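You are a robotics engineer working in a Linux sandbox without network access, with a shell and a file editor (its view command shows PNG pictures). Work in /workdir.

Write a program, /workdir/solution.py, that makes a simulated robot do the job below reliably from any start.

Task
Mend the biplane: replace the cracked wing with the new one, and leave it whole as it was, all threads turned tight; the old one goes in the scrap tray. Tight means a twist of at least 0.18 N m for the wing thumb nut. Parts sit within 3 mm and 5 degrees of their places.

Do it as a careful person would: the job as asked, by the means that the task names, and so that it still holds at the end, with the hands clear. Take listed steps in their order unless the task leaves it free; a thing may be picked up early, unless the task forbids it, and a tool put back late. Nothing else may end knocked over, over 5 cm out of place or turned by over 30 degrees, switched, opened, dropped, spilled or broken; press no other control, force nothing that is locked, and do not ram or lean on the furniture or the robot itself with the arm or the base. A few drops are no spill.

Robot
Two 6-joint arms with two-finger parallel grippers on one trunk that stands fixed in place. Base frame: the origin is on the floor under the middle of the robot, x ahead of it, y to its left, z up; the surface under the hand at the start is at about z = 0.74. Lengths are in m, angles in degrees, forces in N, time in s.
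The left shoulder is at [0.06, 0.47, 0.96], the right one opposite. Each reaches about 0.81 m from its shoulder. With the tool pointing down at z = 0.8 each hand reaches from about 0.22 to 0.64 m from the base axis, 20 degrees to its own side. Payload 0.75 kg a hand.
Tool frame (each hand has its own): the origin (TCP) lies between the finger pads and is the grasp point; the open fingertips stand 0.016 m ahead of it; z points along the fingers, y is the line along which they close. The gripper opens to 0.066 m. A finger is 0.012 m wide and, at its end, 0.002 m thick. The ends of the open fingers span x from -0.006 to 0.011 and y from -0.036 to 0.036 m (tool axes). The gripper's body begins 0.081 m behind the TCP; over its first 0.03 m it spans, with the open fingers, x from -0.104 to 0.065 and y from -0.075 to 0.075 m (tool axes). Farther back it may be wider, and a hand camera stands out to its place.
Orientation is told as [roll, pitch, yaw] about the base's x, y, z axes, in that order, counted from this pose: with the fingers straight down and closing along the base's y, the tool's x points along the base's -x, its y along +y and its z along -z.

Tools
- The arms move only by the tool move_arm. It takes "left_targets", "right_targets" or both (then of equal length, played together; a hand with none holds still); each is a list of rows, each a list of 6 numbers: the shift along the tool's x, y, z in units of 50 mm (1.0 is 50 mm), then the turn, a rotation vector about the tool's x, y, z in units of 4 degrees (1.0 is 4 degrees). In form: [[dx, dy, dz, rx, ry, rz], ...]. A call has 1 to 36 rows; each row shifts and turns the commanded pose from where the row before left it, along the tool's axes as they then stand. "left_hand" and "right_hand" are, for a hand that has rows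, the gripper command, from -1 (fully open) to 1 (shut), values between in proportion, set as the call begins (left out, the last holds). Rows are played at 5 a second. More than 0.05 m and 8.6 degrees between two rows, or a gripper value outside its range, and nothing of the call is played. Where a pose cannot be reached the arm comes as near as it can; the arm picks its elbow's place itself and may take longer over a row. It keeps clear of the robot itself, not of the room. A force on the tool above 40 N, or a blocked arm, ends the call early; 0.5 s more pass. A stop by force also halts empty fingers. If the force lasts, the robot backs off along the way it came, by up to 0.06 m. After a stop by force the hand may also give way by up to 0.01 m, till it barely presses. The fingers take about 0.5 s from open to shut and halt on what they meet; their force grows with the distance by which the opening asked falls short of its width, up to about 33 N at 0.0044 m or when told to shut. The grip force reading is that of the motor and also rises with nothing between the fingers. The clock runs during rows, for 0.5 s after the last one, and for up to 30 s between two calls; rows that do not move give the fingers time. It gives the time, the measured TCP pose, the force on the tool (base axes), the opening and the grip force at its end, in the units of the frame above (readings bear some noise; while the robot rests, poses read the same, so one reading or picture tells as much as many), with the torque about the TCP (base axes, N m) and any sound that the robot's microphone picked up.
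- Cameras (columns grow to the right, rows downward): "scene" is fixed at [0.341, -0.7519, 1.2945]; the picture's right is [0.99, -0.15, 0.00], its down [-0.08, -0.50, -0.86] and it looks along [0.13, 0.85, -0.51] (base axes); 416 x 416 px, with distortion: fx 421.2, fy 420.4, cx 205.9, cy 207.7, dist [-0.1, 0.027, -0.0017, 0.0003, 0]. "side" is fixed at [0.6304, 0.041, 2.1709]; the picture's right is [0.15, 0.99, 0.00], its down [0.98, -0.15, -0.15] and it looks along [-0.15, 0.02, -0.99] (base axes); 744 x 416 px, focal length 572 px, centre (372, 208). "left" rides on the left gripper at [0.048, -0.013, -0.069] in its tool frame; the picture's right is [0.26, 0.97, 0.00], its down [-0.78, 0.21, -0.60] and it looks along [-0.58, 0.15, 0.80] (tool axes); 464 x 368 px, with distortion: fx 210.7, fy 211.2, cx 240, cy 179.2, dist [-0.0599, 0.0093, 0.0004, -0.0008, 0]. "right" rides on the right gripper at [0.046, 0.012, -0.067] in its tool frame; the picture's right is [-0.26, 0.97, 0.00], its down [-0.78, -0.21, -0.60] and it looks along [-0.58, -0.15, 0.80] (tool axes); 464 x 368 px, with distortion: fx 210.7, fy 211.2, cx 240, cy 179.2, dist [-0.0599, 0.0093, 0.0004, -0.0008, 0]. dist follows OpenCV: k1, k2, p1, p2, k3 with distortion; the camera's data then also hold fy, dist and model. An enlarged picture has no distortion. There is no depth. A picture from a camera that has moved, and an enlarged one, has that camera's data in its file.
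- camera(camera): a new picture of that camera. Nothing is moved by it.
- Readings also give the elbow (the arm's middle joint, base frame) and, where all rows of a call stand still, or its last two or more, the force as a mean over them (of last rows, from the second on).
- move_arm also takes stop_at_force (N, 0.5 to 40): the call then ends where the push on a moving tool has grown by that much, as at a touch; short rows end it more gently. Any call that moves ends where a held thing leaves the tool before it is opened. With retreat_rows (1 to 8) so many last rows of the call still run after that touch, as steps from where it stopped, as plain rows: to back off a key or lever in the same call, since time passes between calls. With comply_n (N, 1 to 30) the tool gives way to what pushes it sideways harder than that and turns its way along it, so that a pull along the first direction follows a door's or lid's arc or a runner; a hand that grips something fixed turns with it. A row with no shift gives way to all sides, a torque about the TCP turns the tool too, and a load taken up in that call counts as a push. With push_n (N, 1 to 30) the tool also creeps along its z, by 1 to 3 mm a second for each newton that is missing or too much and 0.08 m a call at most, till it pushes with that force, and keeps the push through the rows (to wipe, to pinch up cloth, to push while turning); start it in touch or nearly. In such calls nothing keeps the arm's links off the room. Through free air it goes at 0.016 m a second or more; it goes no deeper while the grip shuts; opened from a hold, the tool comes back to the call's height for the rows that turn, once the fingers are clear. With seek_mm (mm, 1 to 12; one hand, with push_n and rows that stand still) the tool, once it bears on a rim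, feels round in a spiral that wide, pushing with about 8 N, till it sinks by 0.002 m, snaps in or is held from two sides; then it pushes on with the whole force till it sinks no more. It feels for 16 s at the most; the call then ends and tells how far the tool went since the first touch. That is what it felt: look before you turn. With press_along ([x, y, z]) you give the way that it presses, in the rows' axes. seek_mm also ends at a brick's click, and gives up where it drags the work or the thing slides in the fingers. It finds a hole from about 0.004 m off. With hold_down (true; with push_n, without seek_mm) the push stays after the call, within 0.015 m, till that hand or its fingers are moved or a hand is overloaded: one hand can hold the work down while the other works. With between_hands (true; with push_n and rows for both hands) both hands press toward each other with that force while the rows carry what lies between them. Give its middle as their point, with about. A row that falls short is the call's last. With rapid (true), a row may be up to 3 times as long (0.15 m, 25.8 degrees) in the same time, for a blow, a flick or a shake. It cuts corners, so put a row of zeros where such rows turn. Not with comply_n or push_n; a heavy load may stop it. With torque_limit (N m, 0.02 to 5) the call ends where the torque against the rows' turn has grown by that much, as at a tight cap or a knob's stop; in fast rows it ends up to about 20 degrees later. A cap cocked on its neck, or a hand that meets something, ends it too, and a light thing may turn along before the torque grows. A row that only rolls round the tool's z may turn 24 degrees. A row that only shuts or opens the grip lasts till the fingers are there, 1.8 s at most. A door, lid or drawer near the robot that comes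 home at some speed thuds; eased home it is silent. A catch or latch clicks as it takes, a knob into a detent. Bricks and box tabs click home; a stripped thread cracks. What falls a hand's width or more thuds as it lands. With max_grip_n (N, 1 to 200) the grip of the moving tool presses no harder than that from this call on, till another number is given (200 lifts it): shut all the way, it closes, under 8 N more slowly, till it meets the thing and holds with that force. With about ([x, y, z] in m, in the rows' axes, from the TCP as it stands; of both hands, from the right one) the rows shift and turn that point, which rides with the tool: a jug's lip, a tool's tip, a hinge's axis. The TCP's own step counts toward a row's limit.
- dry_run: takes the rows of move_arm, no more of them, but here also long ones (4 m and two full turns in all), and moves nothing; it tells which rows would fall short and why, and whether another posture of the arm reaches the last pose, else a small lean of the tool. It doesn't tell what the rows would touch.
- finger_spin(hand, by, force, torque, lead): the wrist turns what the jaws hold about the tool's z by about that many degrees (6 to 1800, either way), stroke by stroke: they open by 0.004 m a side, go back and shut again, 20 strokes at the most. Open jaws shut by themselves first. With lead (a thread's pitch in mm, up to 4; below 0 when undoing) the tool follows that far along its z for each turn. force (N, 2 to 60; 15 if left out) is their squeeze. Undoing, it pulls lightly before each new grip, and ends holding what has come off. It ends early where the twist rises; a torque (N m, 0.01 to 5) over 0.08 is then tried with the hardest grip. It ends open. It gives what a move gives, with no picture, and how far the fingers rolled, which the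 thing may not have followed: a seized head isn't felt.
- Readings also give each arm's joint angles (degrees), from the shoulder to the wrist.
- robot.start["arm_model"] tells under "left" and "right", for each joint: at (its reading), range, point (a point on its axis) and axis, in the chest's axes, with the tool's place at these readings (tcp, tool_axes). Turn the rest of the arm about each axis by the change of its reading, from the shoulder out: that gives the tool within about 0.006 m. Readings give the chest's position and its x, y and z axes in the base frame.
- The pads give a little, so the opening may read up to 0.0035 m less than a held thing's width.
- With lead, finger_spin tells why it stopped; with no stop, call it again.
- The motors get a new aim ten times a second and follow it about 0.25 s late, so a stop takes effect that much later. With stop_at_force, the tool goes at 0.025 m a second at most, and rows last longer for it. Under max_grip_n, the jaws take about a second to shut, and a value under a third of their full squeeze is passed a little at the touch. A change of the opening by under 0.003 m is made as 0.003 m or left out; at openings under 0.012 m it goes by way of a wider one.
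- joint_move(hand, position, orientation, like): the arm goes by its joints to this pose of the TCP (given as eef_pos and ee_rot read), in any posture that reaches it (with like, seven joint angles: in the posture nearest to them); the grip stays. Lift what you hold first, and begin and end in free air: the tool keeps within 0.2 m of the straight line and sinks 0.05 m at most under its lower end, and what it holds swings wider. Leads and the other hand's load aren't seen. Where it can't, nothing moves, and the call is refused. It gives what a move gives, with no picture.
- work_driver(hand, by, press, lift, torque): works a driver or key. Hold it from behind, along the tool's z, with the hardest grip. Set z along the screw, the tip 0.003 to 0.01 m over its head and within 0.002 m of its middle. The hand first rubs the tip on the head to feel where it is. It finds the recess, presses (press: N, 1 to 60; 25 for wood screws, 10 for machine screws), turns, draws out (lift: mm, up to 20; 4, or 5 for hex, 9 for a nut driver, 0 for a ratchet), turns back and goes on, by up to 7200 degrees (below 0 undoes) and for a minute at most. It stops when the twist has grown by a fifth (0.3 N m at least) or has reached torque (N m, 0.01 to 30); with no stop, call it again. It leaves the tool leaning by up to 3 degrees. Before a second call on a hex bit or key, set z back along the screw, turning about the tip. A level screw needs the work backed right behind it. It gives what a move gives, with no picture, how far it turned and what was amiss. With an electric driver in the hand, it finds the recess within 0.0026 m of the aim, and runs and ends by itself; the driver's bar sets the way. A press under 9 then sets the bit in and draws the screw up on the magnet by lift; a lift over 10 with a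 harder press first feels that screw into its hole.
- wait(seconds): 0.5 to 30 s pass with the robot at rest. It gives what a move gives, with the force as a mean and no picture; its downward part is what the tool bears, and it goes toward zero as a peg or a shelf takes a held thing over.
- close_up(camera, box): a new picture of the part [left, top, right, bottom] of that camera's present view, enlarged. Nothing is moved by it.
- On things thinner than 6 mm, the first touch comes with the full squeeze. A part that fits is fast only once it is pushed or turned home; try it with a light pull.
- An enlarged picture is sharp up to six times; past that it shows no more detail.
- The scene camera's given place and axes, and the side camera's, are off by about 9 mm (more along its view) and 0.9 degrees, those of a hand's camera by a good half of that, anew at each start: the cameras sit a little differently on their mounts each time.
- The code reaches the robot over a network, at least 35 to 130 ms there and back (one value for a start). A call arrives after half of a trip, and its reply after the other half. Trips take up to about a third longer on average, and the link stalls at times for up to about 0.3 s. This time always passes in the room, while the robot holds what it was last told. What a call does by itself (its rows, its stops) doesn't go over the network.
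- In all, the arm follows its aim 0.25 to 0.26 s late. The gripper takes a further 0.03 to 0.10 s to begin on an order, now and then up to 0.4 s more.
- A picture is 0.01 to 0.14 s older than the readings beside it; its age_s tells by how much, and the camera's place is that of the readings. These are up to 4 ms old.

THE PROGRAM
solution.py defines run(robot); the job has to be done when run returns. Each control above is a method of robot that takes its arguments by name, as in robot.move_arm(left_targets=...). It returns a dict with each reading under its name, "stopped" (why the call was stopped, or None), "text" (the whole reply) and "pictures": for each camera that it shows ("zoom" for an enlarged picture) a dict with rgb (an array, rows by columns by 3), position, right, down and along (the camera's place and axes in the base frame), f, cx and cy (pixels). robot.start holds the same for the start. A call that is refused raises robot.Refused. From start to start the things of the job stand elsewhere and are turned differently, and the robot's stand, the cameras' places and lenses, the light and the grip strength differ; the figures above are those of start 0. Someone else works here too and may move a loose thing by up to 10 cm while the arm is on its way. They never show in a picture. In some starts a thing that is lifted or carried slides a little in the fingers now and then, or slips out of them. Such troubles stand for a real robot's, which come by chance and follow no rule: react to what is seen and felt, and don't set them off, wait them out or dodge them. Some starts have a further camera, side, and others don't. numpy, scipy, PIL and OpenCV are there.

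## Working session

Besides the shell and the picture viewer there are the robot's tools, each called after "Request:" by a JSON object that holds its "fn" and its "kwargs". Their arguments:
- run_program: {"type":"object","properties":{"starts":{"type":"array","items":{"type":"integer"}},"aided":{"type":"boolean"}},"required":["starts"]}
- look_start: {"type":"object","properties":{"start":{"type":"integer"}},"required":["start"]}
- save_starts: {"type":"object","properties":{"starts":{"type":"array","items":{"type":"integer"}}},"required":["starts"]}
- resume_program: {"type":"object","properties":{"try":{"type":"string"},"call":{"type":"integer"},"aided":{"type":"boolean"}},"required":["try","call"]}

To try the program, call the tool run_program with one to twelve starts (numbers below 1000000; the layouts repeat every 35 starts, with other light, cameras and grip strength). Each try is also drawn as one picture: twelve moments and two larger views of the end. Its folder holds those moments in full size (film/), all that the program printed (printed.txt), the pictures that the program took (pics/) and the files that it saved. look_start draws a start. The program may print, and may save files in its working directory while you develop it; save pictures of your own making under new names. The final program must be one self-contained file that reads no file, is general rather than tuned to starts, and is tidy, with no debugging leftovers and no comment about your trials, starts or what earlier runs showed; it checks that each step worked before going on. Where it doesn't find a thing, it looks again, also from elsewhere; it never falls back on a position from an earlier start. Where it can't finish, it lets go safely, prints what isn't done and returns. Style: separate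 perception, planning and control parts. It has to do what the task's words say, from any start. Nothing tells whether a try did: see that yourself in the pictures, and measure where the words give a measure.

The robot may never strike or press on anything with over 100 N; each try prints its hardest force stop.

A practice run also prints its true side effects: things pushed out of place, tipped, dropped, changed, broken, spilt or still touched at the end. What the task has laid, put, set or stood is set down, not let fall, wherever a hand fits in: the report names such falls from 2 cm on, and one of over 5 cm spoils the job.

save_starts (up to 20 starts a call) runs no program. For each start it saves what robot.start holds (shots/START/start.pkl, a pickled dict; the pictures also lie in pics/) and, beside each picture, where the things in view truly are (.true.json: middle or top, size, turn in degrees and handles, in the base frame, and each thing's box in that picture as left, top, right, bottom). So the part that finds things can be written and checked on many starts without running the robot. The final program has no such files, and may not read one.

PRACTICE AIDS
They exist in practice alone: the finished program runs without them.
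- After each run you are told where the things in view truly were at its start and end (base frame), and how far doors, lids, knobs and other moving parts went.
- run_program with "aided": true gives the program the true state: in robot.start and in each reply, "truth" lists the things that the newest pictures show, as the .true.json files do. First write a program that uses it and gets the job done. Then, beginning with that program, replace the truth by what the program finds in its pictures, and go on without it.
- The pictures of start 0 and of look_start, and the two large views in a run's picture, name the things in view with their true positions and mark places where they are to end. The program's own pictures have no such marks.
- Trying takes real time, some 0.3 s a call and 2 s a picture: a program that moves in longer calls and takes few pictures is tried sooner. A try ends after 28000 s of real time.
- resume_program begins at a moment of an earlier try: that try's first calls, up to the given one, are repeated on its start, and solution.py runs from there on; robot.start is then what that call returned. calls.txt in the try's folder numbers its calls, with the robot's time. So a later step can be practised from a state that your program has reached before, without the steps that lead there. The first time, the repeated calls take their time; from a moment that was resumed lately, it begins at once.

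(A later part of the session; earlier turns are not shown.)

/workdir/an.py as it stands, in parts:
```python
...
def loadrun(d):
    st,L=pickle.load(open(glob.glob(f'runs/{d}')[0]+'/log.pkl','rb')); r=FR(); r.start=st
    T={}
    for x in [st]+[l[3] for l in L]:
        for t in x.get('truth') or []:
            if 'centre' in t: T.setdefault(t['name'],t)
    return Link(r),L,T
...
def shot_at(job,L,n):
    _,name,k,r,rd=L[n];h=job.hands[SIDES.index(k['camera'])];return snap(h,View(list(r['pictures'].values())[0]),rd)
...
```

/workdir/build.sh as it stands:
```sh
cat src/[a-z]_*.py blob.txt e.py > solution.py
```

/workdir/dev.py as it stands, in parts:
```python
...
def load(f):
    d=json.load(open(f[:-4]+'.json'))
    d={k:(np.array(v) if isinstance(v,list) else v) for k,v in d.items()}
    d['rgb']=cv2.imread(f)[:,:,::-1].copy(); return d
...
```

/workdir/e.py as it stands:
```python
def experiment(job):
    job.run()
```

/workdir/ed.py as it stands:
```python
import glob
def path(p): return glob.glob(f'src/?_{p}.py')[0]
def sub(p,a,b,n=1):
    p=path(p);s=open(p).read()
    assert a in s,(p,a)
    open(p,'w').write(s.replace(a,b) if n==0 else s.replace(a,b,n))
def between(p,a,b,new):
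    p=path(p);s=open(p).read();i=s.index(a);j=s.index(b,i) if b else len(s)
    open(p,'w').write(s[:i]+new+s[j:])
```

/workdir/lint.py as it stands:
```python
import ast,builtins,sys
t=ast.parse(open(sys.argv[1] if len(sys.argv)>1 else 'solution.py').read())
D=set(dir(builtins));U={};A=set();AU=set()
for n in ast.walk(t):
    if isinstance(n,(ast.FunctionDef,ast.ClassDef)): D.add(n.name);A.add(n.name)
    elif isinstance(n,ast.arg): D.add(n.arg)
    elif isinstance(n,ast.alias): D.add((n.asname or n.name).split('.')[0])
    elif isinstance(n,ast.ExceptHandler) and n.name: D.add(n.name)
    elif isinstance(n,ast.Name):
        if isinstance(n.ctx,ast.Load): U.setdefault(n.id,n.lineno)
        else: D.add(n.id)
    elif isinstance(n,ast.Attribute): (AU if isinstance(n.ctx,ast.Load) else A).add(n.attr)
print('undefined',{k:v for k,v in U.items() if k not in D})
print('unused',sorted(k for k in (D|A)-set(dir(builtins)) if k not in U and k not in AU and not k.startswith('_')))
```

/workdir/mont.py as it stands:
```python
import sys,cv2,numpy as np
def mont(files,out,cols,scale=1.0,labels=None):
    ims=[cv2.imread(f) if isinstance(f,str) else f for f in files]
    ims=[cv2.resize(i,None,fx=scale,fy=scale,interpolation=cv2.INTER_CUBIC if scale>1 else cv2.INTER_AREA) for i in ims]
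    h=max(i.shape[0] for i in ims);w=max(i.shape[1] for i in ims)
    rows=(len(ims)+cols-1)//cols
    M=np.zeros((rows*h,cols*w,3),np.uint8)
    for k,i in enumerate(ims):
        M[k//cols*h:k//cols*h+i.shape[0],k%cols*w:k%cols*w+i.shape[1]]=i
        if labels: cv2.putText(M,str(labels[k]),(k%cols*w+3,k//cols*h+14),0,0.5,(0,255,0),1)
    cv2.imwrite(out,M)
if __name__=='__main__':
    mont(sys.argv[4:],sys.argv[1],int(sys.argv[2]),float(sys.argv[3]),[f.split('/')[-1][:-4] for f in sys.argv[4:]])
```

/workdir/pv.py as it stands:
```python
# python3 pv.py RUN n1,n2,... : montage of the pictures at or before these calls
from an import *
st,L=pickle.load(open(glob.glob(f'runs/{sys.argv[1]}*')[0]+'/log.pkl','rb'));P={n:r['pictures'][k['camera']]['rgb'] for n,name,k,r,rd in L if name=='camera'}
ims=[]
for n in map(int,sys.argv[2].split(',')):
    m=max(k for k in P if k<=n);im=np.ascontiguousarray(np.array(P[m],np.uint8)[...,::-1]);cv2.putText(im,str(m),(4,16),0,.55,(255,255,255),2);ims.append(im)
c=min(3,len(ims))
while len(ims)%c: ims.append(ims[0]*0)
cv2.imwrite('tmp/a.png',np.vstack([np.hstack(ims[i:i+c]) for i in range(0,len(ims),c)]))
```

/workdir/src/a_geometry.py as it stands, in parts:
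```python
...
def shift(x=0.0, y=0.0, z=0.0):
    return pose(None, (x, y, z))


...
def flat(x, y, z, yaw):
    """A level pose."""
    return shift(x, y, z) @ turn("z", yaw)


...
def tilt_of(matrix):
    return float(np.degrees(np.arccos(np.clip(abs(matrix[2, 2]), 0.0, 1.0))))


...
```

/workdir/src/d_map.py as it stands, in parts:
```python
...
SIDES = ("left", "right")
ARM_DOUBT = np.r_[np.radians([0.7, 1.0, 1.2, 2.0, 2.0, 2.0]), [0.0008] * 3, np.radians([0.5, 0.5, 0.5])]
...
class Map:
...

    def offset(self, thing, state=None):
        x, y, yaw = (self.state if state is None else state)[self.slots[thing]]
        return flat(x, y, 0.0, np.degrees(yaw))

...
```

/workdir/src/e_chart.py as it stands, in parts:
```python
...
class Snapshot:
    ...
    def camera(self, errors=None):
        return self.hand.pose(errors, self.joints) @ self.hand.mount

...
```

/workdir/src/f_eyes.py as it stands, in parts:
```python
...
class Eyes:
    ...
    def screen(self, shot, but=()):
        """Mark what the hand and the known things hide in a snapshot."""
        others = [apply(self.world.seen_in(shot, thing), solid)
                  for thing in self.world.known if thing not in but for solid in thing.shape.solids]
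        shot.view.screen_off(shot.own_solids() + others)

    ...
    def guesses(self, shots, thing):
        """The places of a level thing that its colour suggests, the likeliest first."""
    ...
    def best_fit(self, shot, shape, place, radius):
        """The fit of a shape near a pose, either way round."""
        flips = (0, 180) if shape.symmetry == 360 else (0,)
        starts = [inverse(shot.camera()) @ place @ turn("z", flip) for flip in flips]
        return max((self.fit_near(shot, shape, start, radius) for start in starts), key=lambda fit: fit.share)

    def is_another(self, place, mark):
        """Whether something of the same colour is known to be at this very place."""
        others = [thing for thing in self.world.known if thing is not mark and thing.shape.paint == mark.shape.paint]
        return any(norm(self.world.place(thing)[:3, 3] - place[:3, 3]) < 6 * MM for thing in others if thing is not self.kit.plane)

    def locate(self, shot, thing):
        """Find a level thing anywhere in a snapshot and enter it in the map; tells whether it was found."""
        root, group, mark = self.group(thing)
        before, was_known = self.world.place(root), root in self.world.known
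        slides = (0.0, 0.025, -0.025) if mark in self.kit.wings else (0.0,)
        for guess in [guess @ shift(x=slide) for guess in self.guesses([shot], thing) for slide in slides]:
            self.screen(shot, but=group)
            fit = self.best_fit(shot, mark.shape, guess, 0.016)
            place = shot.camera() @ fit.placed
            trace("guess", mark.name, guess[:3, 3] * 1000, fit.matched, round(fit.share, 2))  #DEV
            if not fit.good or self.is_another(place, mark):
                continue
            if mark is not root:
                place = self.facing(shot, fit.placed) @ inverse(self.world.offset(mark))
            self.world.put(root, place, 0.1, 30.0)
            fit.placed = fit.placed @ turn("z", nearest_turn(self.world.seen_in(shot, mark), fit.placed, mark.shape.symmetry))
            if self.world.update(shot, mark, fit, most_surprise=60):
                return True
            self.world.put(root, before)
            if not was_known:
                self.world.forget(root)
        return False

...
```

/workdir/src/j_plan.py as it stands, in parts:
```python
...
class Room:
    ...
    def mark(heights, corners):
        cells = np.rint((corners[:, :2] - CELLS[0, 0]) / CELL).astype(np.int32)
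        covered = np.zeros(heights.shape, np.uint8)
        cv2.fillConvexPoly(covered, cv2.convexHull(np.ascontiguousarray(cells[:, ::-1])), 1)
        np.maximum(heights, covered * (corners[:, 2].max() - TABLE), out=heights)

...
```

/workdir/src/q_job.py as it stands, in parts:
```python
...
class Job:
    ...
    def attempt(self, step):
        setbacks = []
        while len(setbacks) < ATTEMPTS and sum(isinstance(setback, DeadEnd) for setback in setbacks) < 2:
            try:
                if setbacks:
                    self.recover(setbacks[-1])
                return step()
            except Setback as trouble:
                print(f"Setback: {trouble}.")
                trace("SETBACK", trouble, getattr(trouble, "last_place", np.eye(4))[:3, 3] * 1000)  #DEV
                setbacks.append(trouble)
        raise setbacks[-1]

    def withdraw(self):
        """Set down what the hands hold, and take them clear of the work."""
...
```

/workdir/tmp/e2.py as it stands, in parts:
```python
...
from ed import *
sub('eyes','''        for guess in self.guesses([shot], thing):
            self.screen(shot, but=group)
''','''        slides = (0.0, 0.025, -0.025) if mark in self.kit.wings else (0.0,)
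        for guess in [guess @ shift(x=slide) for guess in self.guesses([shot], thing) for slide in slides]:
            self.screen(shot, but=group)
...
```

```bash
cd /workdir && cat > tmp/e9.py <<'EOF'
import sys; sys.path.insert(0,'.')
from ed import *
sub('eyes','''    def is_another(self''','''    def rough_fit(self, shot, shape, guess):
        """The best fit of a shape round a guess that may be off in its distance and, for a wing, along its span."""
        fits, to_camera = [], shot.camera()[:3, 3] - guess[:3, 3]
        for nearer, slide in product((0.0, 0.08, -0.08), (0.0, 0.025, -0.025) if isinstance(shape, Wing) else (0.0,)):
            fits.append(self.best_fit(shot, shape, shift(*nearer * to_camera) @ guess @ shift(x=slide), 0.016))
            if fits[-1].share > 0.8:
                break
        return max(fits, key=lambda fit: fit.share)

    def is_another(self''')
sub('eyes','''        slides = (0.0, 0.025, -0.025) if mark in self.kit.wings else (0.0,)
        for guess in [guess @ shift(x=slide) for guess in self.guesses([shot], thing) for slide in slides]:
            self.screen(shot, but=group)
            fit = self.best_fit(shot, mark.shape, guess, 0.016)
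''','''        for guess in self.guesses([shot], thing):
            self.screen(shot, but=group)
            fit = self.rough_fit(shot, mark.shape, guess)
''')
sub('map','''    def offset(self''','''    def doubt_arms(self):
        """What has been learnt of the arms' errors may be wrong."""
        for side in SIDES:
            self.covariance[self.slots[side], self.slots[side]] += ARM_DOUBT ** 2

    def offset(self''')
sub('job','''                setbacks.append(trouble)
''','''                setbacks.append(trouble)
                if len(setbacks) % 3 == 0:
                    self.world.doubt_arms()
''')
EOF
python3 tmp/e9.py; cat > tmp/s3.py <<'EOF'
import sys,time; sys.path.insert(0,'.')
from an import *
for run in sorted(glob.glob('runs/052_*'))+sorted(glob.glob('runs/048_*')):
    link,L,T=loadrun(run[5:]);L={x[0]:x for x in L}
    job=Job(link.robot);kit=job.kit;E=job.eyes
    lines=[l.split() for l in open(run+'/out.txt') if ' guess new wing' in l]
    s=shot_at(job,L,int(lines[0][0]));t=time.time()
    out=[]
    for g in E.guesses([s],kit.new_wing):
        E.screen(s);f=E.rough_fit(s,kit.new_wing.shape,g);p=s.camera()@f.placed
        out.append((f.matched,round(float(f.share),2),(p[:3,3]*1000).round().tolist(),round(tilt_of(p),1)))
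    print(run,out[0],[o[1] for o in out[1:]],round(time.time()-t,1))
EOF
python3 tmp/s3.py
```

```text
runs/052_start110 (296, 0.98, [663.0, 257.0, 786.0], 6.8) [0.98] 2.4
runs/052_start111 (296, 0.98, [475.0, 368.0, 760.0], 1.5) [0.35] 2.7
runs/052_start112 (281, 0.97, [612.0, 335.0, 760.0], 2.1) [0.32] 2.8
runs/052_start113 (281, 0.98, [483.0, 368.0, 761.0], 2.3) [0.98] 1.6
runs/052_start114 (293, 0.97, [519.0, 287.0, 760.0], 2.6) [0.39] 2.4
runs/052_start115 (287, 0.93, [472.0, 313.0, 760.0], 2.7) [0.41] 3.6
runs/052_start116 (281, 0.93, [357.0, 359.0, 762.0], 1.7) [0.36] 2.2
runs/052_start117 (290, 0.95, [331.0, 425.0, 760.0], 4.8) [0.44] 2.7
runs/052_start118 (296, 0.98, [469.0, 443.0, 759.0], 4.1) [0.29] 2.8
runs/052_start119 (296, 0.98, [611.0, 286.0, 760.0], 4.2) [0.44] 2.9
runs/052_start120 (289, 0.95, [394.0, 405.0, 760.0], 3.5) [0.35] 3.0
runs/052_start121 (285, 0.97, [494.0, 334.0, 758.0], 2.8) [0.48] 3.1
runs/048_start100 (293, 0.98, [547.0, 212.0, 757.0], 4.8) [0.45] 3.1
runs/048_start101 (284, 0.93, [520.0, 351.0, 760.0], 2.3) [0.38] 2.7
runs/048_start102 (296, 0.98, [424.0, 260.0, 759.0], 1.9) [0.35] 2.7
runs/048_start103 (282, 0.95, [569.0, 214.0, 760.0], 2.8) [0.34] 2.5
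runs/048_start104 (293, 0.96, [414.0, 250.0, 760.0], 1.8) [0.53] 2.9
runs/048_start105 (286, 0.92, [478.0, 352.0, 761.0], 5.2) [0.41] 2.6
runs/048_start106 (285, 0.92, [410.0, 240.0, 760.0], 3.1) [0.41] 2.5
runs/048_start107 (286, 0.96, [472.0, 257.0, 759.0], 2.8) [0.44] 2.6
runs/048_start108 (295, 0.98, [593.0, 374.0, 760.0], 3.8) [0.4] 3.4
runs/048_start109 (296, 0.98, [418.0, 367.0, 761.0], 1.2) [0.31] 3.3
runs/048_start98 (278, 0.9, [311.0, 298.0, 760.0], 5.0) [0.37] 2.6
runs/048_start99 (296, 0.98, [475.0, 342.0, 760.0], 2.1) [0.33] 2.9
```

```bash
cd /workdir && sh build.sh; python3 lint.py
```

```text
undefined {}
unused ['persistent_id', 'persistent_load', 'sys', 'time', 'truth', 'tt']
```

Request:
{"fn": "run_program", "kwargs": {"starts": [110,122,123,124,125,126,127,128,129,130,131,132]}}

```text
start 110: the program ran to its end; ended at 859 s after 583 calls; force stops 0; side effects: none; picture: runs/053_start110/film.png
truly, at the start (base frame, m): biplane fuselage middle [0.404, -0.004, 0.799], turned 175.0 degrees; new wing middle [0.638, 0.277, 0.757], turned -61.0 degrees; red cabin block middle [0.407, 0.03, 0.822], turned 175.0 degrees; upper wing middle [0.407, 0.03, 0.822], turned 175.0 degrees; wing thumb nut middle [0.407, 0.03, 0.852], turned 175.0 degrees; cracked wing middle [0.407, 0.03, 0.801], turned 175.0 degrees; scrap tray top [0.55, -0.3, 0.744], turned -90.0 degrees; scrap tray middle [0.55, -0.3, 0.751], turned -90.0 degrees
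truly, at the end (base frame, m): biplane fuselage middle [0.395, 0.013, 0.799], turned 171.0 degrees; new wing middle [0.4, 0.047, 0.801], turned -8.0 degrees; red cabin block middle [0.4, 0.047, 0.822], turned 172.0 degrees; upper wing middle [0.4, 0.046, 0.822], turned 172.0 degrees; wing thumb nut middle [0.4, 0.047, 0.852], turned -9.0 degrees; cracked wing middle [0.552, -0.299, 0.747], turned 90.0 degrees; scrap tray top [0.55, -0.3, 0.744], turned -90.0 degrees; scrap tray middle [0.55, -0.3, 0.751], turned -90.0 degrees
Setback: the biplane is nowhere to be seen.
Setback: the upper wing is not where it was last seen.

start 122: the program ran to its end; ended at 780 s after 541 calls; force stops 0; side effects: none; picture: runs/053_start122/film.png
truly, at the start (base frame, m): biplane fuselage middle [0.428, -0.029, 0.799], turned -143.0 degrees; new wing middle [0.491, 0.239, 0.757], turned -60.0 degrees; red cabin block middle [0.408, -0.002, 0.822], turned -143.0 degrees; upper wing middle [0.408, -0.002, 0.822], turned -143.0 degrees; wing thumb nut middle [0.408, -0.002, 0.852], turned -143.0 degrees; cracked wing middle [0.408, -0.002, 0.801], turned -143.0 degrees; scrap tray top [0.5, -0.3, 0.744], turned -90.0 degrees; wing rest middle [0.491, 0.239, 0.747], turned -60.0 degrees; scrap tray middle [0.5, -0.3, 0.751], turned -90.0 degrees; leaflet middle [0.738, 0.058, 0.873], turned -78.0 degrees
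truly, at the end (base frame, m): biplane fuselage middle [0.428, -0.029, 0.799], turned -142.0 degrees; new wing middle [0.408, -0.002, 0.801], turned -143.0 degrees; red cabin block middle [0.408, -0.002, 0.822], turned -142.0 degrees; upper wing middle [0.408, -0.002, 0.822], turned -143.0 degrees; wing thumb nut middle [0.407, -0.002, 0.852], turned -169.0 degrees; cracked wing middle [0.5, -0.297, 0.747], turned -90.0 degrees; scrap tray top [0.501, -0.3, 0.744], turned -90.0 degrees; scrap tray middle [0.501, -0.3, 0.751], turned -90.0 degrees; wing rest middle [0.49, 0.239, 0.747], turned -59.0 degrees
Setback: the upper wing is not where it was last seen.

start 123: the program ran to its end; ended at 652 s after 455 calls; force stops 0; side effects: none; picture: runs/053_start123/film.png
truly, at the start (base frame, m): biplane fuselage middle [0.405, 0.027, 0.799], turned -150.0 degrees; new wing middle [0.467, 0.3, 0.757], turned -55.0 degrees; red cabin block middle [0.388, 0.057, 0.822], turned -150.0 degrees; upper wing middle [0.388, 0.057, 0.822], turned -150.0 degrees; wing thumb nut middle [0.388, 0.057, 0.852], turned -150.0 degrees; cracked wing middle [0.388, 0.057, 0.801], turned -150.0 degrees; scrap tray top [0.5, -0.25, 0.744], turned -90.0 degrees; scrap tray middle [0.5, -0.25, 0.751], turned -90.0 degrees; wing rest middle [0.467, 0.3, 0.747], turned -55.0 degrees
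truly, at the end (base frame, m): biplane fuselage middle [0.397, 0.037, 0.799], turned -151.0 degrees; new wing middle [0.381, 0.066, 0.801], turned 29.0 degrees; red cabin block middle [0.381, 0.066, 0.822], turned -151.0 degrees; upper wing middle [0.381, 0.066, 0.822], turned -151.0 degrees; wing thumb nut middle [0.38, 0.066, 0.852], turned -119.0 degrees; cracked wing middle [0.502, -0.248, 0.747], turned -90.0 degrees; scrap tray top [0.501, -0.25, 0.744], turned -90.0 degrees; wing rest middle [0.467, 0.3, 0.747], turned -56.0 degrees; scrap tray middle [0.501, -0.25, 0.751], turned -90.0 degrees

start 124: the program ran to its end; ended at 687 s after 466 calls; force stops 0; side effects: none; picture: runs/053_start124/film.png
truly, at the start (base frame, m): biplane fuselage middle [0.397, 0.021, 0.799], turned -172.0 degrees; new wing middle [0.391, 0.318, 0.757], turned -85.0 degrees; red cabin block middle [0.393, 0.055, 0.822], turned -172.0 degrees; upper wing middle [0.393, 0.055, 0.822], turned -172.0 degrees; wing thumb nut middle [0.393, 0.055, 0.852], turned -172.0 degrees; cracked wing middle [0.393, 0.055, 0.801], turned -172.0 degrees; scrap tray top [0.5, -0.25, 0.744], turned -90.0 degrees; scrap tray middle [0.5, -0.25, 0.751], turned -90.0 degrees
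truly, at the end (base frame, m): biplane fuselage middle [0.397, 0.036, 0.799], turned -165.0 degrees; new wing middle [0.388, 0.068, 0.801], turned -164.0 degrees; red cabin block middle [0.388, 0.068, 0.822], turned -165.0 degrees; upper wing middle [0.388, 0.069, 0.822], turned -164.0 degrees; wing thumb nut middle [0.388, 0.068, 0.852], turned 164.0 degrees; cracked wing middle [0.499, -0.249, 0.747], turned 90.0 degrees; scrap tray top [0.499, -0.249, 0.744], turned -90.0 degrees; wing rest middle [0.39, 0.318, 0.747], turned -86.0 degrees; scrap tray middle [0.499, -0.249, 0.751], turned -90.0 degrees

start 125: the program ran to its end; ended at 749 s after 506 calls; force stops 0; side effects: none; picture: runs/053_start125/film.png
truly, at the start (base frame, m): biplane fuselage middle [0.504, 0.065, 0.799], turned 165.0 degrees; new wing middle [0.387, 0.359, 0.757], turned -106.0 degrees; red cabin block middle [0.513, 0.098, 0.822], turned 165.0 degrees; upper wing middle [0.513, 0.098, 0.822], turned 165.0 degrees; wing thumb nut middle [0.513, 0.098, 0.852], turned 165.0 degrees; cracked wing middle [0.513, 0.098, 0.801], turned 165.0 degrees; scrap tray top [0.5, -0.25, 0.744], turned -90.0 degrees; scrap tray middle [0.5, -0.25, 0.751], turned -90.0 degrees; wing rest middle [0.387, 0.359, 0.747], turned -106.0 degrees
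truly, at the end (base frame, m): biplane fuselage middle [0.505, 0.064, 0.799], turned 164.0 degrees; new wing middle [0.514, 0.096, 0.801], turned 164.0 degrees; red cabin block middle [0.514, 0.096, 0.822], turned 164.0 degrees; upper wing middle [0.514, 0.096, 0.822], turned 164.0 degrees; wing thumb nut middle [0.514, 0.097, 0.852], turned 165.0 degrees; cracked wing middle [0.501, -0.251, 0.747], turned 90.0 degrees; scrap tray top [0.5, -0.25, 0.744], turned -90.0 degrees; wing rest middle [0.389, 0.359, 0.747], turned -105.0 degrees; scrap tray middle [0.5, -0.25, 0.751], turned -90.0 degrees

start 126: the program ran to its end; ended at 744 s after 517 calls; force stops 0; side effects: none; picture: runs/053_start126/film.png
truly, at the start (base frame, m): biplane fuselage middle [0.398, 0.103, 0.799], turned 176.0 degrees; new wing middle [0.49, 0.396, 0.757], turned -56.0 degrees; red cabin block middle [0.4, 0.136, 0.822], turned 176.0 degrees; upper wing middle [0.4, 0.136, 0.822], turned 176.0 degrees; wing thumb nut middle [0.4, 0.136, 0.852], turned 176.0 degrees; cracked wing middle [0.4, 0.136, 0.801], turned 176.0 degrees; scrap tray top [0.55, -0.2, 0.744], turned -90.0 degrees; wing rest middle [0.49, 0.396, 0.747], turned -56.0 degrees; leaflet middle [0.709, 0.218, 0.873], turned -85.0 degrees; scrap tray middle [0.55, -0.2, 0.751], turned -90.0 degrees
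truly, at the end (base frame, m): biplane fuselage middle [0.384, 0.112, 0.799], turned 171.0 degrees; new wing middle [0.39, 0.145, 0.801], turned 170.0 degrees; red cabin block middle [0.39, 0.146, 0.822], turned 170.0 degrees; upper wing middle [0.39, 0.146, 0.822], turned 170.0 degrees; wing thumb nut middle [0.389, 0.145, 0.852], turned -98.0 degrees; cracked wing middle [0.548, -0.198, 0.747], turned -90.0 degrees; scrap tray top [0.545, -0.2, 0.744], turned -91.0 degrees; wing rest middle [0.49, 0.397, 0.747], turned -57.0 degrees
Setback: the thumb nut is not where it was last seen.

start 127: the program ran to its end; ended at 703 s after 465 calls; force stops 0; side effects: none; picture: runs/053_start127/film.png
truly, at the start (base frame, m): biplane fuselage middle [0.384, 0.06, 0.799], turned 151.0 degrees; new wing middle [0.396, 0.314, 0.757], turned -78.0 degrees; red cabin block middle [0.4, 0.089, 0.822], turned 151.0 degrees; upper wing middle [0.4, 0.089, 0.822], turned 151.0 degrees; wing thumb nut middle [0.4, 0.089, 0.852], turned 151.0 degrees; cracked wing middle [0.4, 0.089, 0.801], turned 151.0 degrees; scrap tray top [0.5, -0.25, 0.744], turned -90.0 degrees; scrap tray middle [0.5, -0.25, 0.751], turned -90.0 degrees; leaflet middle [0.657, 0.141, 0.873], turned -95.0 degrees
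truly, at the end (base frame, m): biplane fuselage middle [0.369, 0.067, 0.799], turned 145.0 degrees; new wing middle [0.389, 0.094, 0.801], turned 145.0 degrees; red cabin block middle [0.389, 0.094, 0.822], turned 145.0 degrees; upper wing middle [0.389, 0.094, 0.822], turned 144.0 degrees; wing thumb nut middle [0.389, 0.094, 0.852], turned -65.0 degrees; cracked wing middle [0.502, -0.248, 0.747], turned 90.0 degrees; scrap tray top [0.5, -0.25, 0.744], turned -90.0 degrees; wing rest middle [0.398, 0.315, 0.747], turned -77.0 degrees; scrap tray middle [0.5, -0.25, 0.751], turned -90.0 degrees
Setback: the thumb nut is not where it was last seen.

start 128: the program ran to its end; ended at 646 s after 428 calls; force stops 0; side effects: none; picture: runs/053_start128/film.png
truly, at the start (base frame, m): biplane fuselage middle [0.404, 0.014, 0.799], turned 177.0 degrees; new wing middle [0.445, 0.267, 0.757], turned -121.0 degrees; red cabin block middle [0.406, 0.047, 0.822], turned 177.0 degrees; upper wing middle [0.406, 0.047, 0.822], turned 177.0 degrees; wing thumb nut middle [0.406, 0.047, 0.852], turned 177.0 degrees; cracked wing middle [0.406, 0.047, 0.801], turned 177.0 degrees; scrap tray top [0.5, -0.3, 0.744], turned -90.0 degrees; scrap tray middle [0.5, -0.3, 0.751], turned -90.0 degrees; leaflet middle [0.739, -0.056, 0.873], turned -91.0 degrees
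truly, at the end (base frame, m): biplane fuselage middle [0.4, 0.022, 0.799], turned 176.0 degrees; new wing middle [0.403, 0.056, 0.801], turned -4.0 degrees; red cabin block middle [0.402, 0.055, 0.822], turned 176.0 degrees; upper wing middle [0.402, 0.056, 0.822], turned 176.0 degrees; wing thumb nut middle [0.402, 0.056, 0.852], turned 117.0 degrees; cracked wing middle [0.502, -0.3, 0.747], turned 90.0 degrees; scrap tray top [0.502, -0.3, 0.744], turned -90.0 degrees; wing rest middle [0.446, 0.266, 0.747], turned -122.0 degrees; scrap tray middle [0.502, -0.3, 0.751], turned -90.0 degrees

start 129: the program ran to its end; ended at 685 s after 489 calls; force stops 0; side effects: none; picture: runs/053_start129/film.png
truly, at the start (base frame, m): biplane fuselage middle [0.398, -0.008, 0.799], turned 172.0 degrees; new wing middle [0.407, 0.283, 0.757], turned -78.0 degrees; red cabin block middle [0.402, 0.025, 0.822], turned 172.0 degrees; upper wing middle [0.402, 0.025, 0.822], turned 172.0 degrees; wing thumb nut middle [0.402, 0.025, 0.852], turned 172.0 degrees; cracked wing middle [0.402, 0.025, 0.801], turned 172.0 degrees; scrap tray top [0.5, -0.3, 0.744], turned -90.0 degrees; scrap tray middle [0.5, -0.3, 0.751], turned -90.0 degrees; leaflet middle [0.706, -0.038, 0.873], turned -84.0 degrees
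truly, at the end (base frame, m): biplane fuselage middle [0.383, 0.017, 0.799], turned 172.0 degrees; new wing middle [0.388, 0.05, 0.801], turned 173.0 degrees; red cabin block middle [0.388, 0.05, 0.822], turned 172.0 degrees; upper wing middle [0.388, 0.05, 0.822], turned 172.0 degrees; wing thumb nut middle [0.387, 0.05, 0.852], turned 112.0 degrees; cracked wing middle [0.498, -0.297, 0.747], turned 90.0 degrees; scrap tray top [0.496, -0.3, 0.744], turned -91.0 degrees; wing rest middle [0.406, 0.284, 0.747], turned -78.0 degrees; scrap tray middle [0.496, -0.3, 0.751], turned -91.0 degrees

start 130: the program ran to its end; ended at 706 s after 477 calls; force stops 0; side effects: none; picture: runs/053_start130/film.png
truly, at the start (base frame, m): biplane fuselage middle [0.42, 0.134, 0.799], turned 178.0 degrees; new wing middle [0.445, 0.379, 0.757], turned -79.0 degrees; red cabin block middle [0.421, 0.168, 0.822], turned 178.0 degrees; upper wing middle [0.421, 0.168, 0.822], turned 178.0 degrees; wing thumb nut middle [0.421, 0.168, 0.852], turned 178.0 degrees; cracked wing middle [0.421, 0.168, 0.801], turned 178.0 degrees; scrap tray top [0.45, -0.2, 0.744], turned -90.0 degrees; scrap tray middle [0.45, -0.2, 0.751], turned -90.0 degrees; wing rest middle [0.445, 0.379, 0.747], turned -79.0 degrees; leaflet middle [0.661, 0.193, 0.873], turned -85.0 degrees
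truly, at the end (base frame, m): biplane fuselage middle [0.411, 0.14, 0.799], turned 173.0 degrees; new wing middle [0.415, 0.173, 0.801], turned -7.0 degrees; red cabin block middle [0.415, 0.173, 0.822], turned 172.0 degrees; upper wing middle [0.415, 0.173, 0.822], turned 173.0 degrees; wing thumb nut middle [0.415, 0.173, 0.852], turned -38.0 degrees; cracked wing middle [0.451, -0.199, 0.747], turned 90.0 degrees; scrap tray top [0.446, -0.2, 0.744], turned -91.0 degrees; wing rest middle [0.448, 0.379, 0.747], turned -80.0 degrees
Setback: the fingers did not close on the thumb nut.
Setback: the thumb nut is not where it was last seen.

start 131: the program ran to its end; ended at 695 s after 446 calls; force stops 0; side effects: none; picture: runs/053_start131/film.png
truly, at the start (base frame, m): biplane fuselage middle [0.373, 0.017, 0.799], turned 143.0 degrees; new wing middle [0.51, 0.256, 0.757], turned -67.0 degrees; red cabin block middle [0.393, 0.044, 0.822], turned 143.0 degrees; upper wing middle [0.393, 0.044, 0.822], turned 143.0 degrees; wing thumb nut middle [0.393, 0.044, 0.852], turned 143.0 degrees; cracked wing middle [0.393, 0.044, 0.801], turned 143.0 degrees; scrap tray top [0.5, -0.25, 0.744], turned -90.0 degrees; scrap tray middle [0.5, -0.25, 0.751], turned -90.0 degrees; leaflet middle [0.709, 0.039, 0.873], turned -97.0 degrees
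truly, at the end (base frame, m): biplane fuselage middle [0.369, 0.026, 0.799], turned 139.0 degrees; new wing middle [0.392, 0.051, 0.801], turned -40.0 degrees; red cabin block middle [0.392, 0.051, 0.822], turned 139.0 degrees; upper wing middle [0.392, 0.051, 0.822], turned 140.0 degrees; wing thumb nut middle [0.391, 0.051, 0.852], turned 49.0 degrees; cracked wing middle [0.502, -0.249, 0.747], turned 90.0 degrees; scrap tray top [0.507, -0.249, 0.744], turned -89.0 degrees; scrap tray middle [0.507, -0.249, 0.751], turned -89.0 degrees; wing rest middle [0.512, 0.257, 0.747], turned -67.0 degrees

start 132: the program ran to its end; ended at 691 s after 468 calls; force stops 0; side effects: none; picture: runs/053_start132/film.png
truly, at the start (base frame, m): biplane fuselage middle [0.442, -0.02, 0.799], turned -154.0 degrees; new wing middle [0.337, 0.234, 0.757], turned -126.0 degrees; red cabin block middle [0.427, 0.01, 0.822], turned -154.0 degrees; upper wing middle [0.427, 0.01, 0.822], turned -154.0 degrees; wing thumb nut middle [0.427, 0.01, 0.852], turned -154.0 degrees; cracked wing middle [0.427, 0.01, 0.801], turned -154.0 degrees; scrap tray top [0.45, -0.3, 0.744], turned -90.0 degrees; wing rest middle [0.337, 0.234, 0.747], turned -126.0 degrees; scrap tray middle [0.45, -0.3, 0.751], turned -90.0 degrees; leaflet middle [0.704, -0.123, 0.873], turned -81.0 degrees
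truly, at the end (base frame, m): biplane fuselage middle [0.44, -0.019, 0.799], turned -154.0 degrees; new wing middle [0.426, 0.012, 0.801], turned 26.0 degrees; red cabin block middle [0.426, 0.012, 0.822], turned -154.0 degrees; upper wing middle [0.426, 0.012, 0.822], turned -154.0 degrees; wing thumb nut middle [0.425, 0.012, 0.852], turned -62.0 degrees; cracked wing middle [0.452, -0.297, 0.747], turned 90.0 degrees; scrap tray top [0.456, -0.299, 0.744], turned -89.0 degrees; scrap tray middle [0.456, -0.299, 0.751], turned -89.0 degrees; wing rest middle [0.339, 0.233, 0.747], turned -127.0 degrees
```

```bash
cd /workdir && cut -c1-150 runs/053_start110/out.txt | sed -n '12,40p' | grep -v 'no sight'; for s in 110 122 126 127 130; do echo == $s; grep -E 'SETBACK|FOUND' runs/053_start$s/out.txt | cut -c1-120; done; grep -h -c 'servo FAILED' runs/053_*/out.txt | tr '\n' ' '; grep -h -i -E 'tight|twist' runs/053_*/out.txt | cut -c1-100 | head -30
```

```text
18 move left [ 279.9  470.1 1070. ] [-0.4 -0.3  2.2 -0.  -0.4  0. ] [4.1, 0.4, 0.5]
20 move left [588.14 259.13 960.  ] [ 0.04  0.83 -4.2   0.2   0.24 -0.17] [3.6, -1.3, 1.8]
21 guess new wing [668. 268. 760.] 296 0.98
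21 update new wing 296 0.98 [-0.51 -0.53 22.29 -2.91  6.08  0.15] 7.1
22 move left [ 529.16  286.74 1046.  ] [-2.6   1.04  7.64 -0.43 -0.69 -0.06] [20.6, -9.0, 7.0]
23 move left [ 399.04   71.24 1046.  ] [-0.28  1.38 -3.29  0.29  0.04  0.42] [-4.6, 6.2, -4.5]
24 guess upper wing [408.  48. 846.] 179 0.86
24 facing [(90, np.float64(0.71)), (50, np.float64(0.27))]
24 update upper wing 179 0.86 [ -0.34   0.22 -19.    -0.76  -3.62  -0.07] 262.6
24 guess upper wing [356.  52. 846.] 179 0.86
24 facing [(90, np.float64(0.71)), (50, np.float64(0.27))]
24 update upper wing 179 0.86 [ -0.34   0.22 -19.    -0.76  -3.62  -0.07] 262.6
25 move left [ 399.04   71.24 1046.  ] [-0.37  0.26  2.19 -0.11  0.25 -0.17] [-4.1, 6.2, -5.8]
26 guess upper wing [440.  44. 846.] 162 0.9
26 facing [(92, np.float64(0.81)), (62, np.float64(0.32))]
26 update upper wing 162 0.9 [ -1.02   0.43 -18.24  -1.04  -5.31   0.08] 176.4
26 guess upper wing [388.  48. 846.] 156 0.82
26 facing [(92, np.float64(0.81)), (47, np.float64(0.11))]
26 update upper wing 156 0.82 [ -0.87   0.26 -16.28  -1.69  -3.32  -0.02] 120.4
27 move left [ 490.46  171.86 1046.  ] [ 0.56 -1.   -1.95  0.11  0.36 -0.14] [8.5, -5.0, 6.2]
29 move left [ 490.46  171.86 1046.  ] [-0.02  0.56  0.68  0.13 -0.06  0.13] [9.6, -7.9, 5.6]
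31 move left [ 510.74  206.11 1046.  ] [ 0.61  1.97 -3.5   0.12  0.24  0.01] [-5.6, 3.9, -4.2]
33 move left [ 510.74  206.11 1046.  ] [-0.16  0.05  0.55 -0.13  0.08  0.1 ] [9.2, -5.4, 5.3]
34 SETBACK the biplane is nowhere to be seen [0. 0. 0.]
35 move left [ 502.27  211.11 1070.  ] [-0.35  0.74  2.22  0.06 -0.11 -0.1 ] [1.0, 0.2, -1.6]
36 move left [ 299.9  470.1 1070. ] [ 1.14 -0.41 -0.76  0.15  0.55  0.1 ] [-0.6, 0.4, 0.3]
37 move right [ 279.9  -99.9 1070. ] [-1.6   0.3   2.6   0.5   0.1  -0.17] [-1.2, -1.1, -2.5]
39 move right [ 309.9  -99.9 1070. ] [-0.5   0.6   0.3  -0.09 -0.1   0.26] [1.2, 1.7, -0.2]
41 move right [ 309.9 -469.9 1070. ] [ 3.1   0.7  -1.5  -0.18  0.4   0.12] [-1.5, -0.2, -0.1]
== 110
34 SETBACK the biplane is nowhere to be seen [0. 0. 0.]
362 SETBACK the upper wing is not where it was last seen [460.24 216.3  788.  ]
369 FOUND upper wing [532.3  157.47 788.  ] -17 0 truth [None, None, None, None]
== 122
323 SETBACK the upper wing is not where it was last seen [340.3  279.98 788.  ]
330 FOUND upper wing [272.78 320.34 788.  ] 105 0 truth [None, None, None, None]
== 126
333 SETBACK the thumb nut is not where it was last seen [393.76 550.08 753.  ]
372 FOUND thumb nut [412.29 580.9  753.  ] 167 0 truth [None, None, None, None]
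== 127
332 SETBACK the thumb nut is not where it was last seen [395.19 519.72 753.  ]
342 FOUND thumb nut [360.79 436.11 753.  ] 11 0 truth [None, None, None, None]
== 130
317 SETBACK the fingers did not close on the thumb nut [0. 0. 0.]
322 SETBACK the thumb nut is not where it was last seen [507.68 510.46 753.  ]
333 FOUND thumb nut [438.78 500.91 753.  ] 25 0 truth [None, None, None, None]
2 2 3 1 1 2 1 0 2 1 1 0 433 ===== 9 put on and tighten the thumb nut t 648.2
384 ===== 9 put on and tighten the thumb nut t 554.0
315 ===== 9 put on and tighten the thumb nut t 454.3
320 ===== 9 put on and tighten the thumb nut t 479.3
340 ===== 9 put on and tighten the thumb nut t 507.1
327 ===== 9 put on and tighten the thumb nut t 456.1
326 ===== 9 put on and tighten the thumb nut t 485.4
303 ===== 9 put on and tighten the thumb nut t 457.5
353 ===== 9 put on and tighten the thumb nut t 496.4
308 ===== 9 put on and tighten the thumb nut t 456.6
324 ===== 9 put on and tighten the thumb nut t 503.6
329 ===== 9 put on and tighten the thumb nut t 483.5
```

```bash
cd /workdir && grep -n 'update new wing\|=====' runs/053_start110/out.txt | cut -c1-120 | head -24; cat > tmp/s4.py <<'EOF'
import sys; sys.path.insert(0,'.')
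from an import *
link,L,T=loadrun('053_start110');L={x[0]:x for x in L}
job=Job(link.robot);kit=job.kit;E=job.eyes
W=flat(.638,.277,.760,-61);U=flat(.407,.030,.846,175)
for n in range(10,75):
    if L[n][1]!='camera' or L[n][2]['camera']!='left': continue
    s=shot_at(job,L,n)
    for thing,part,tr in((kit.new_wing,kit.new_wing,W),(kit.plane,kit.upper_wing,U)):
        for g in E.guesses([s],thing)[:1]:
            E.screen(s);f=E.rough_fit(s,part.shape,g);p=s.camera()@f.placed
            if f.share>.75: print(n,part.name,round(f.share,2),((p[:3,3]-tr[:3,3])*1000).round(1),np.degrees(p[:2,2]).round(1),'given',((s.camera()[:3,3]-s.view.given[:3,3])*1000).round(1),L[n][4]['left_joint angles'])
EOF
python3 tmp/s4.py
```

```text
1:0 ===== 0 find the things t 0.0
15:21 update new wing 296 0.98 [-0.51 -0.53 22.29 -2.91  6.08  0.15] 7.1
48:54 update new wing 293 0.98 [ -0.35  -0.57 -21.56   1.8   -2.41   0.06] 162.6
52:56 update new wing 296 0.98 [ -0.35  -0.58 -21.32   1.62  -2.37   0.06] 149.5
57:58 update new wing 158 0.96 [ -0.92  -0.07 -19.3    1.51  -3.25   0.04] 43.0
76:63 update new wing 283 0.89 [ 0.55 -1.63  6.88 -2.95  0.05 -0.82] 24.6
83:63 update new wing 296 0.98 [-2.8  -1.59 -0.35 -1.98  0.46  0.61] 11.8
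87:63 update new wing 282 0.97 [-1.5   1.23  0.08 -1.75  0.66 -0.24] 10.6
92:63 update new wing 237 0.95 [ 8.89 -0.97  2.66 -0.16 -0.94  0.45] 7.5
93:63 update new wing 100 0.83 [ 2.74  3.02  4.81 -0.79 -0.43  1.18] 2.4
97:66 ===== 1 bring the plane within reach t 133.6
124:89 ===== 2 take off the thumb nut t 167.0
194:187 ===== 3 take off the upper wing t 316.2
217:208 ===== 4 take off the cabin t 346.2
244:236 ===== 5 put the cracked wing in the scrap tray t 378.8
289:286 ===== 6 put on the new wing t 459.3
294:291 update new wing 179 0.97 [ 0.22 -0.47 -0.88  0.33  0.13 -0.09] 0.9
296:293 update new wing 223 0.96 [ 0.15  0.4  -0.99  0.55  0.   -0.04] 4.2
336:330 update new wing 188 0.93 [-0.03 -0.17 -0.41  0.34 -0.01  0.12] 0.9
339:330 ===== 7 put on the cabin t 517.5
358:346 update new wing 57 0.86 [-0.23 -0.5   1.05  0.38 -0.29  0.2 ] 2.1
362:348 update new wing 54 0.84 [ 0.21 -0.01 -0.03 -0.5  -0.28  0.02] 1.8
366:349 update new wing 62 0.86 [-0.85  1.01 -0.26 -0.68  0.08 -0.08] 15.9
375:356 update new wing 148 0.96 [ 0.48 -0.17 -0.38 -0.11  0.14  0.03] 0.7
13 new wing 0.96 [-10.3 -20.9 -12. ] [-0.9  2.9] given [ 4.  -2.6 -2.1] [55.9, 17.9, 0.0, 64.4, 6.9, 102.4, 57.1]
13 upper wing 0.91 [ -7.6 -17.1   8.8] [1.8 3.4] given [ 4.  -2.6 -2.1] [55.9, 17.9, 0.0, 64.4, 6.9, 102.4, 57.1]
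15 new wing 0.98 [-13.6 -20.8 -15.6] [-0.8  2. ] given [ 4.2 -2.3  0.5] [64.6, 9.9, 0.0, 78.5, -19.7, 82.4, 65.7]
15 upper wing 0.76 [-13.4 -15.7   5.4] [1.4 2.9] given [ 4.2 -2.3  0.5] [64.6, 9.9, 0.0, 78.5, -19.7, 82.4, 65.7]
21 new wing 0.98 [ 24.  -19.5  24.6] [-5.5  3.9] given [ 3.2 -4.5  0.3] [21.8, 54.2, 0.0, 21.0, 0.1, 104.6, 0.2]
24 new wing 0.97 [ -2.1 -25.3 -10.8] [-0.6  2.9] given [ 1. -6. -1.] [49.6, 39.2, 0.0, 28.7, 1.7, 105.6, -0.4]
24 upper wing 0.86 [ -2.7 -18.8   5.8] [0.5 4.1] given [ 1. -6. -1.] [49.6, 39.2, 0.0, 28.7, 1.7, 105.6, -0.4]
26 upper wing 0.82 [ -4.2 -17.    7.4] [0.2 3.2] given [ 4.2 -2.7 -1.6] [49.7, 38.4, 0.0, 31.3, 1.1, 104.0, 50.1]
28 new wing 0.98 [  2.7 -21.6  -1.7] [-1.8  2.6] given [ 2.3 -5.  -0.6] [34.7, 37.8, 0.0, 31.6, 1.5, 104.0, -0.1]
30 new wing 0.97 [  2.3 -20.2  -1.7] [-2.6  2. ] given [ 4.5 -1.2 -1.1] [34.7, 38.7, 0.0, 30.5, 1.5, 104.5, 49.9]
30 upper wing 0.76 [218.2 235.6 -72.7] [1.  3.1] given [ 4.5 -1.2 -1.1] [34.7, 38.7, 0.0, 30.5, 1.5, 104.5, 49.9]
32 new wing 0.98 [  4.5 -21.3   0.1] [-2.2  2.3] given [ 2.8 -4.8 -0.9] [30.5, 38.2, 0.0, 30.4, 1.6, 104.8, 0.1]
34 new wing 0.98 [  3.5 -19.   -0.5] [-1.9  2.2] given [ 4.8 -0.7 -1.3] [30.4, 37.9, 0.0, 31.8, 1.3, 104.0, 49.8]
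46 new wing 0.98 [-10.4 -21.9 -11.6] [-0.6  2.3] given [ 3.9 -2.8 -2.2] [56.2, 16.5, 0.0, 62.8, 8.2, 99.0, 57.2]
46 upper wing 0.89 [ -8.1 -17.8   9.7] [2.1 3.5] given [ 3.9 -2.8 -2.2] [56.2, 16.5, 0.0, 62.8, 8.2, 99.0, 57.2]
48 new wing 0.97 [-13.2 -22.3 -15. ] [-0.5  2.2] given [ 4.4 -2.7  0.9] [64.7, 8.5, 0.0, 77.0, -18.2, 78.8, 65.8]
48 upper wing 0.8 [-14.9 -16.7   7.6] [1.1 2.9] given [ 4.4 -2.7  0.9] [64.7, 8.5, 0.0, 77.0, -18.2, 78.8, 65.8]
50 new wing 0.95 [ 10.7 -12.   27.7] [-2.5  2. ] given [ 4.3 -2.6  1.2] [0.1, -37.0, 0.0, 120.9, 1.5, 67.8, 0.1]
54 new wing 0.98 [  5.7 -12.9   3.4] [-2.6  2.3] given [ 3.3 -4.1 -1. ] [18.8, 48.1, 0.0, 29.9, 1.4, 95.9, -0.1]
56 new wing 0.98 [  4.7 -11.8   3.4] [-2.8  2. ] given [ 5.1  0.  -1.3] [18.8, 47.5, 0.0, 30.8, 1.3, 95.4, 50.0]
61 new wing 0.97 [ -4.5 -22.9 -13.4] [-0.1  2.6] given [ 1.1 -5.8 -1.2] [51.5, 43.2, 0.0, 24.2, 3.8, 108.7, 2.8]
61 upper wing 0.9 [ -3.6 -16.9   3.9] [1.7 4.1] given [ 1.1 -5.8 -1.2] [51.5, 43.2, 0.0, 24.2, 3.8, 108.7, 2.8]
63 new wing 0.96 [ -2.8 -24.7  -9. ] [-1.4  2.1] given [ 4.3 -2.8 -1.7] [51.3, 41.9, 0.0, 23.3, 3.3, 110.1, 52.5]
63 upper wing 0.85 [ -2.6 -17.9   7.7] [1.9 2.7] given [ 4.3 -2.8 -1.7] [51.3, 41.9, 0.0, 23.3, 3.3, 110.1, 52.5]
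70 upper wing 0.86 [ -2.6 -15.1   4.4] [1.4 4.5] given [ 0.4 -5.9 -1.4] [51.4, 46.4, 0.0, 28.2, 2.5, 102.6, -0.2]
72 upper wing 0.79 [ -3.7 -10.8   3.6] [0.6 3.6] given [ 0.8 -5.4 -1. ] [51.3, 45.7, 0.0, 42.8, 2.7, 88.9, -0.4]
74 upper wing 0.79 [-3.  -8.7  3.2] [0.6 3.5] given [ 0.7 -5.7 -1.1] [51.3, 45.9, 0.0, 50.8, 2.6, 80.8, -0.2]
```

```bash
cd /workdir && python3 pv.py 053_start110 21,54,56 && python3 - <<'EOF'
import cv2,numpy as np,glob
a=cv2.imread('tmp/a.png');f=sorted(glob.glob('runs/052_start110/film/*'));print(f)
b=[cv2.resize(cv2.imread(x),(464,464)) for x in f[1:4]]
cv2.imwrite('tmp/a.png',np.vstack([a[:,:1392],np.hstack(b)]))
import pickle
st,L=pickle.load(open('runs/053_start110/log.pkl','rb'))
for n,name,k,r,rd in L:
    if n in(20,53): print(r['text'][:330],'\n')
print(st['arm_model']['left']['range'])
EOF
```

```text
['runs/052_start110/film/00_0s.png', 'runs/052_start110/film/01_19s.png', 'runs/052_start110/film/02_40s.png', 'runs/052_start110/film/03_56s.png', 'runs/052_start110/film/04_76s.png', 'runs/052_start110/film/05_96s.png', 'runs/052_start110/film/06_118s.png', 'runs/052_start110/film/07_146s.png', 'runs/052_start110/film/08_178s.png', 'runs/052_start110/film/09_199s.png', 'runs/052_start110/film/10_245s.png', 'runs/052_start110/film/11_287s.png']
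time: 33.7
left_eef_pos: [0.5881, 0.2583, 0.9642]
left_ee_rot: [-0.1, -0.3, -21.6]
left_ft_force: [3.6, -1.3, 1.8]
left_torque: [0.0, 0.02, -0.04]
left_width: 0.066
left_finger_force: 0.0
left_joint angles: [21.8, 54.2, 0.0, 21.0, 0.1, 104.6, 0.2]
left_elbow: [0.318, 0.3671, 1.0869]
right_eef_pos: [0.2813, -0.4705, 1.0697]
right 

time: 94.5
left_eef_pos: [0.6051, 0.2788, 0.9794]
left_ee_rot: [-1.4, -6.1, -19.0]
left_ft_force: [0.6, -0.8, -3.7]
left_torque: [-0.04, -0.21, 0.03]
left_width: 0.066
left_finger_force: 0.1
left_joint angles: [18.8, 48.1, 0.0, 29.9, 1.4, 95.9, -0.1]
left_elbow: [0.3091, 0.3851, 1.1161]
right_eef_pos: [0.2809, -0.4698, 1.0684]
r 

[[-175.0, 175.0], [-104.0, 70.0], [0.0, 0.0], [2.0, 178.0], [-175.0, 175.0], [-105.0, 126.0], [-175.0, 175.0]]
```

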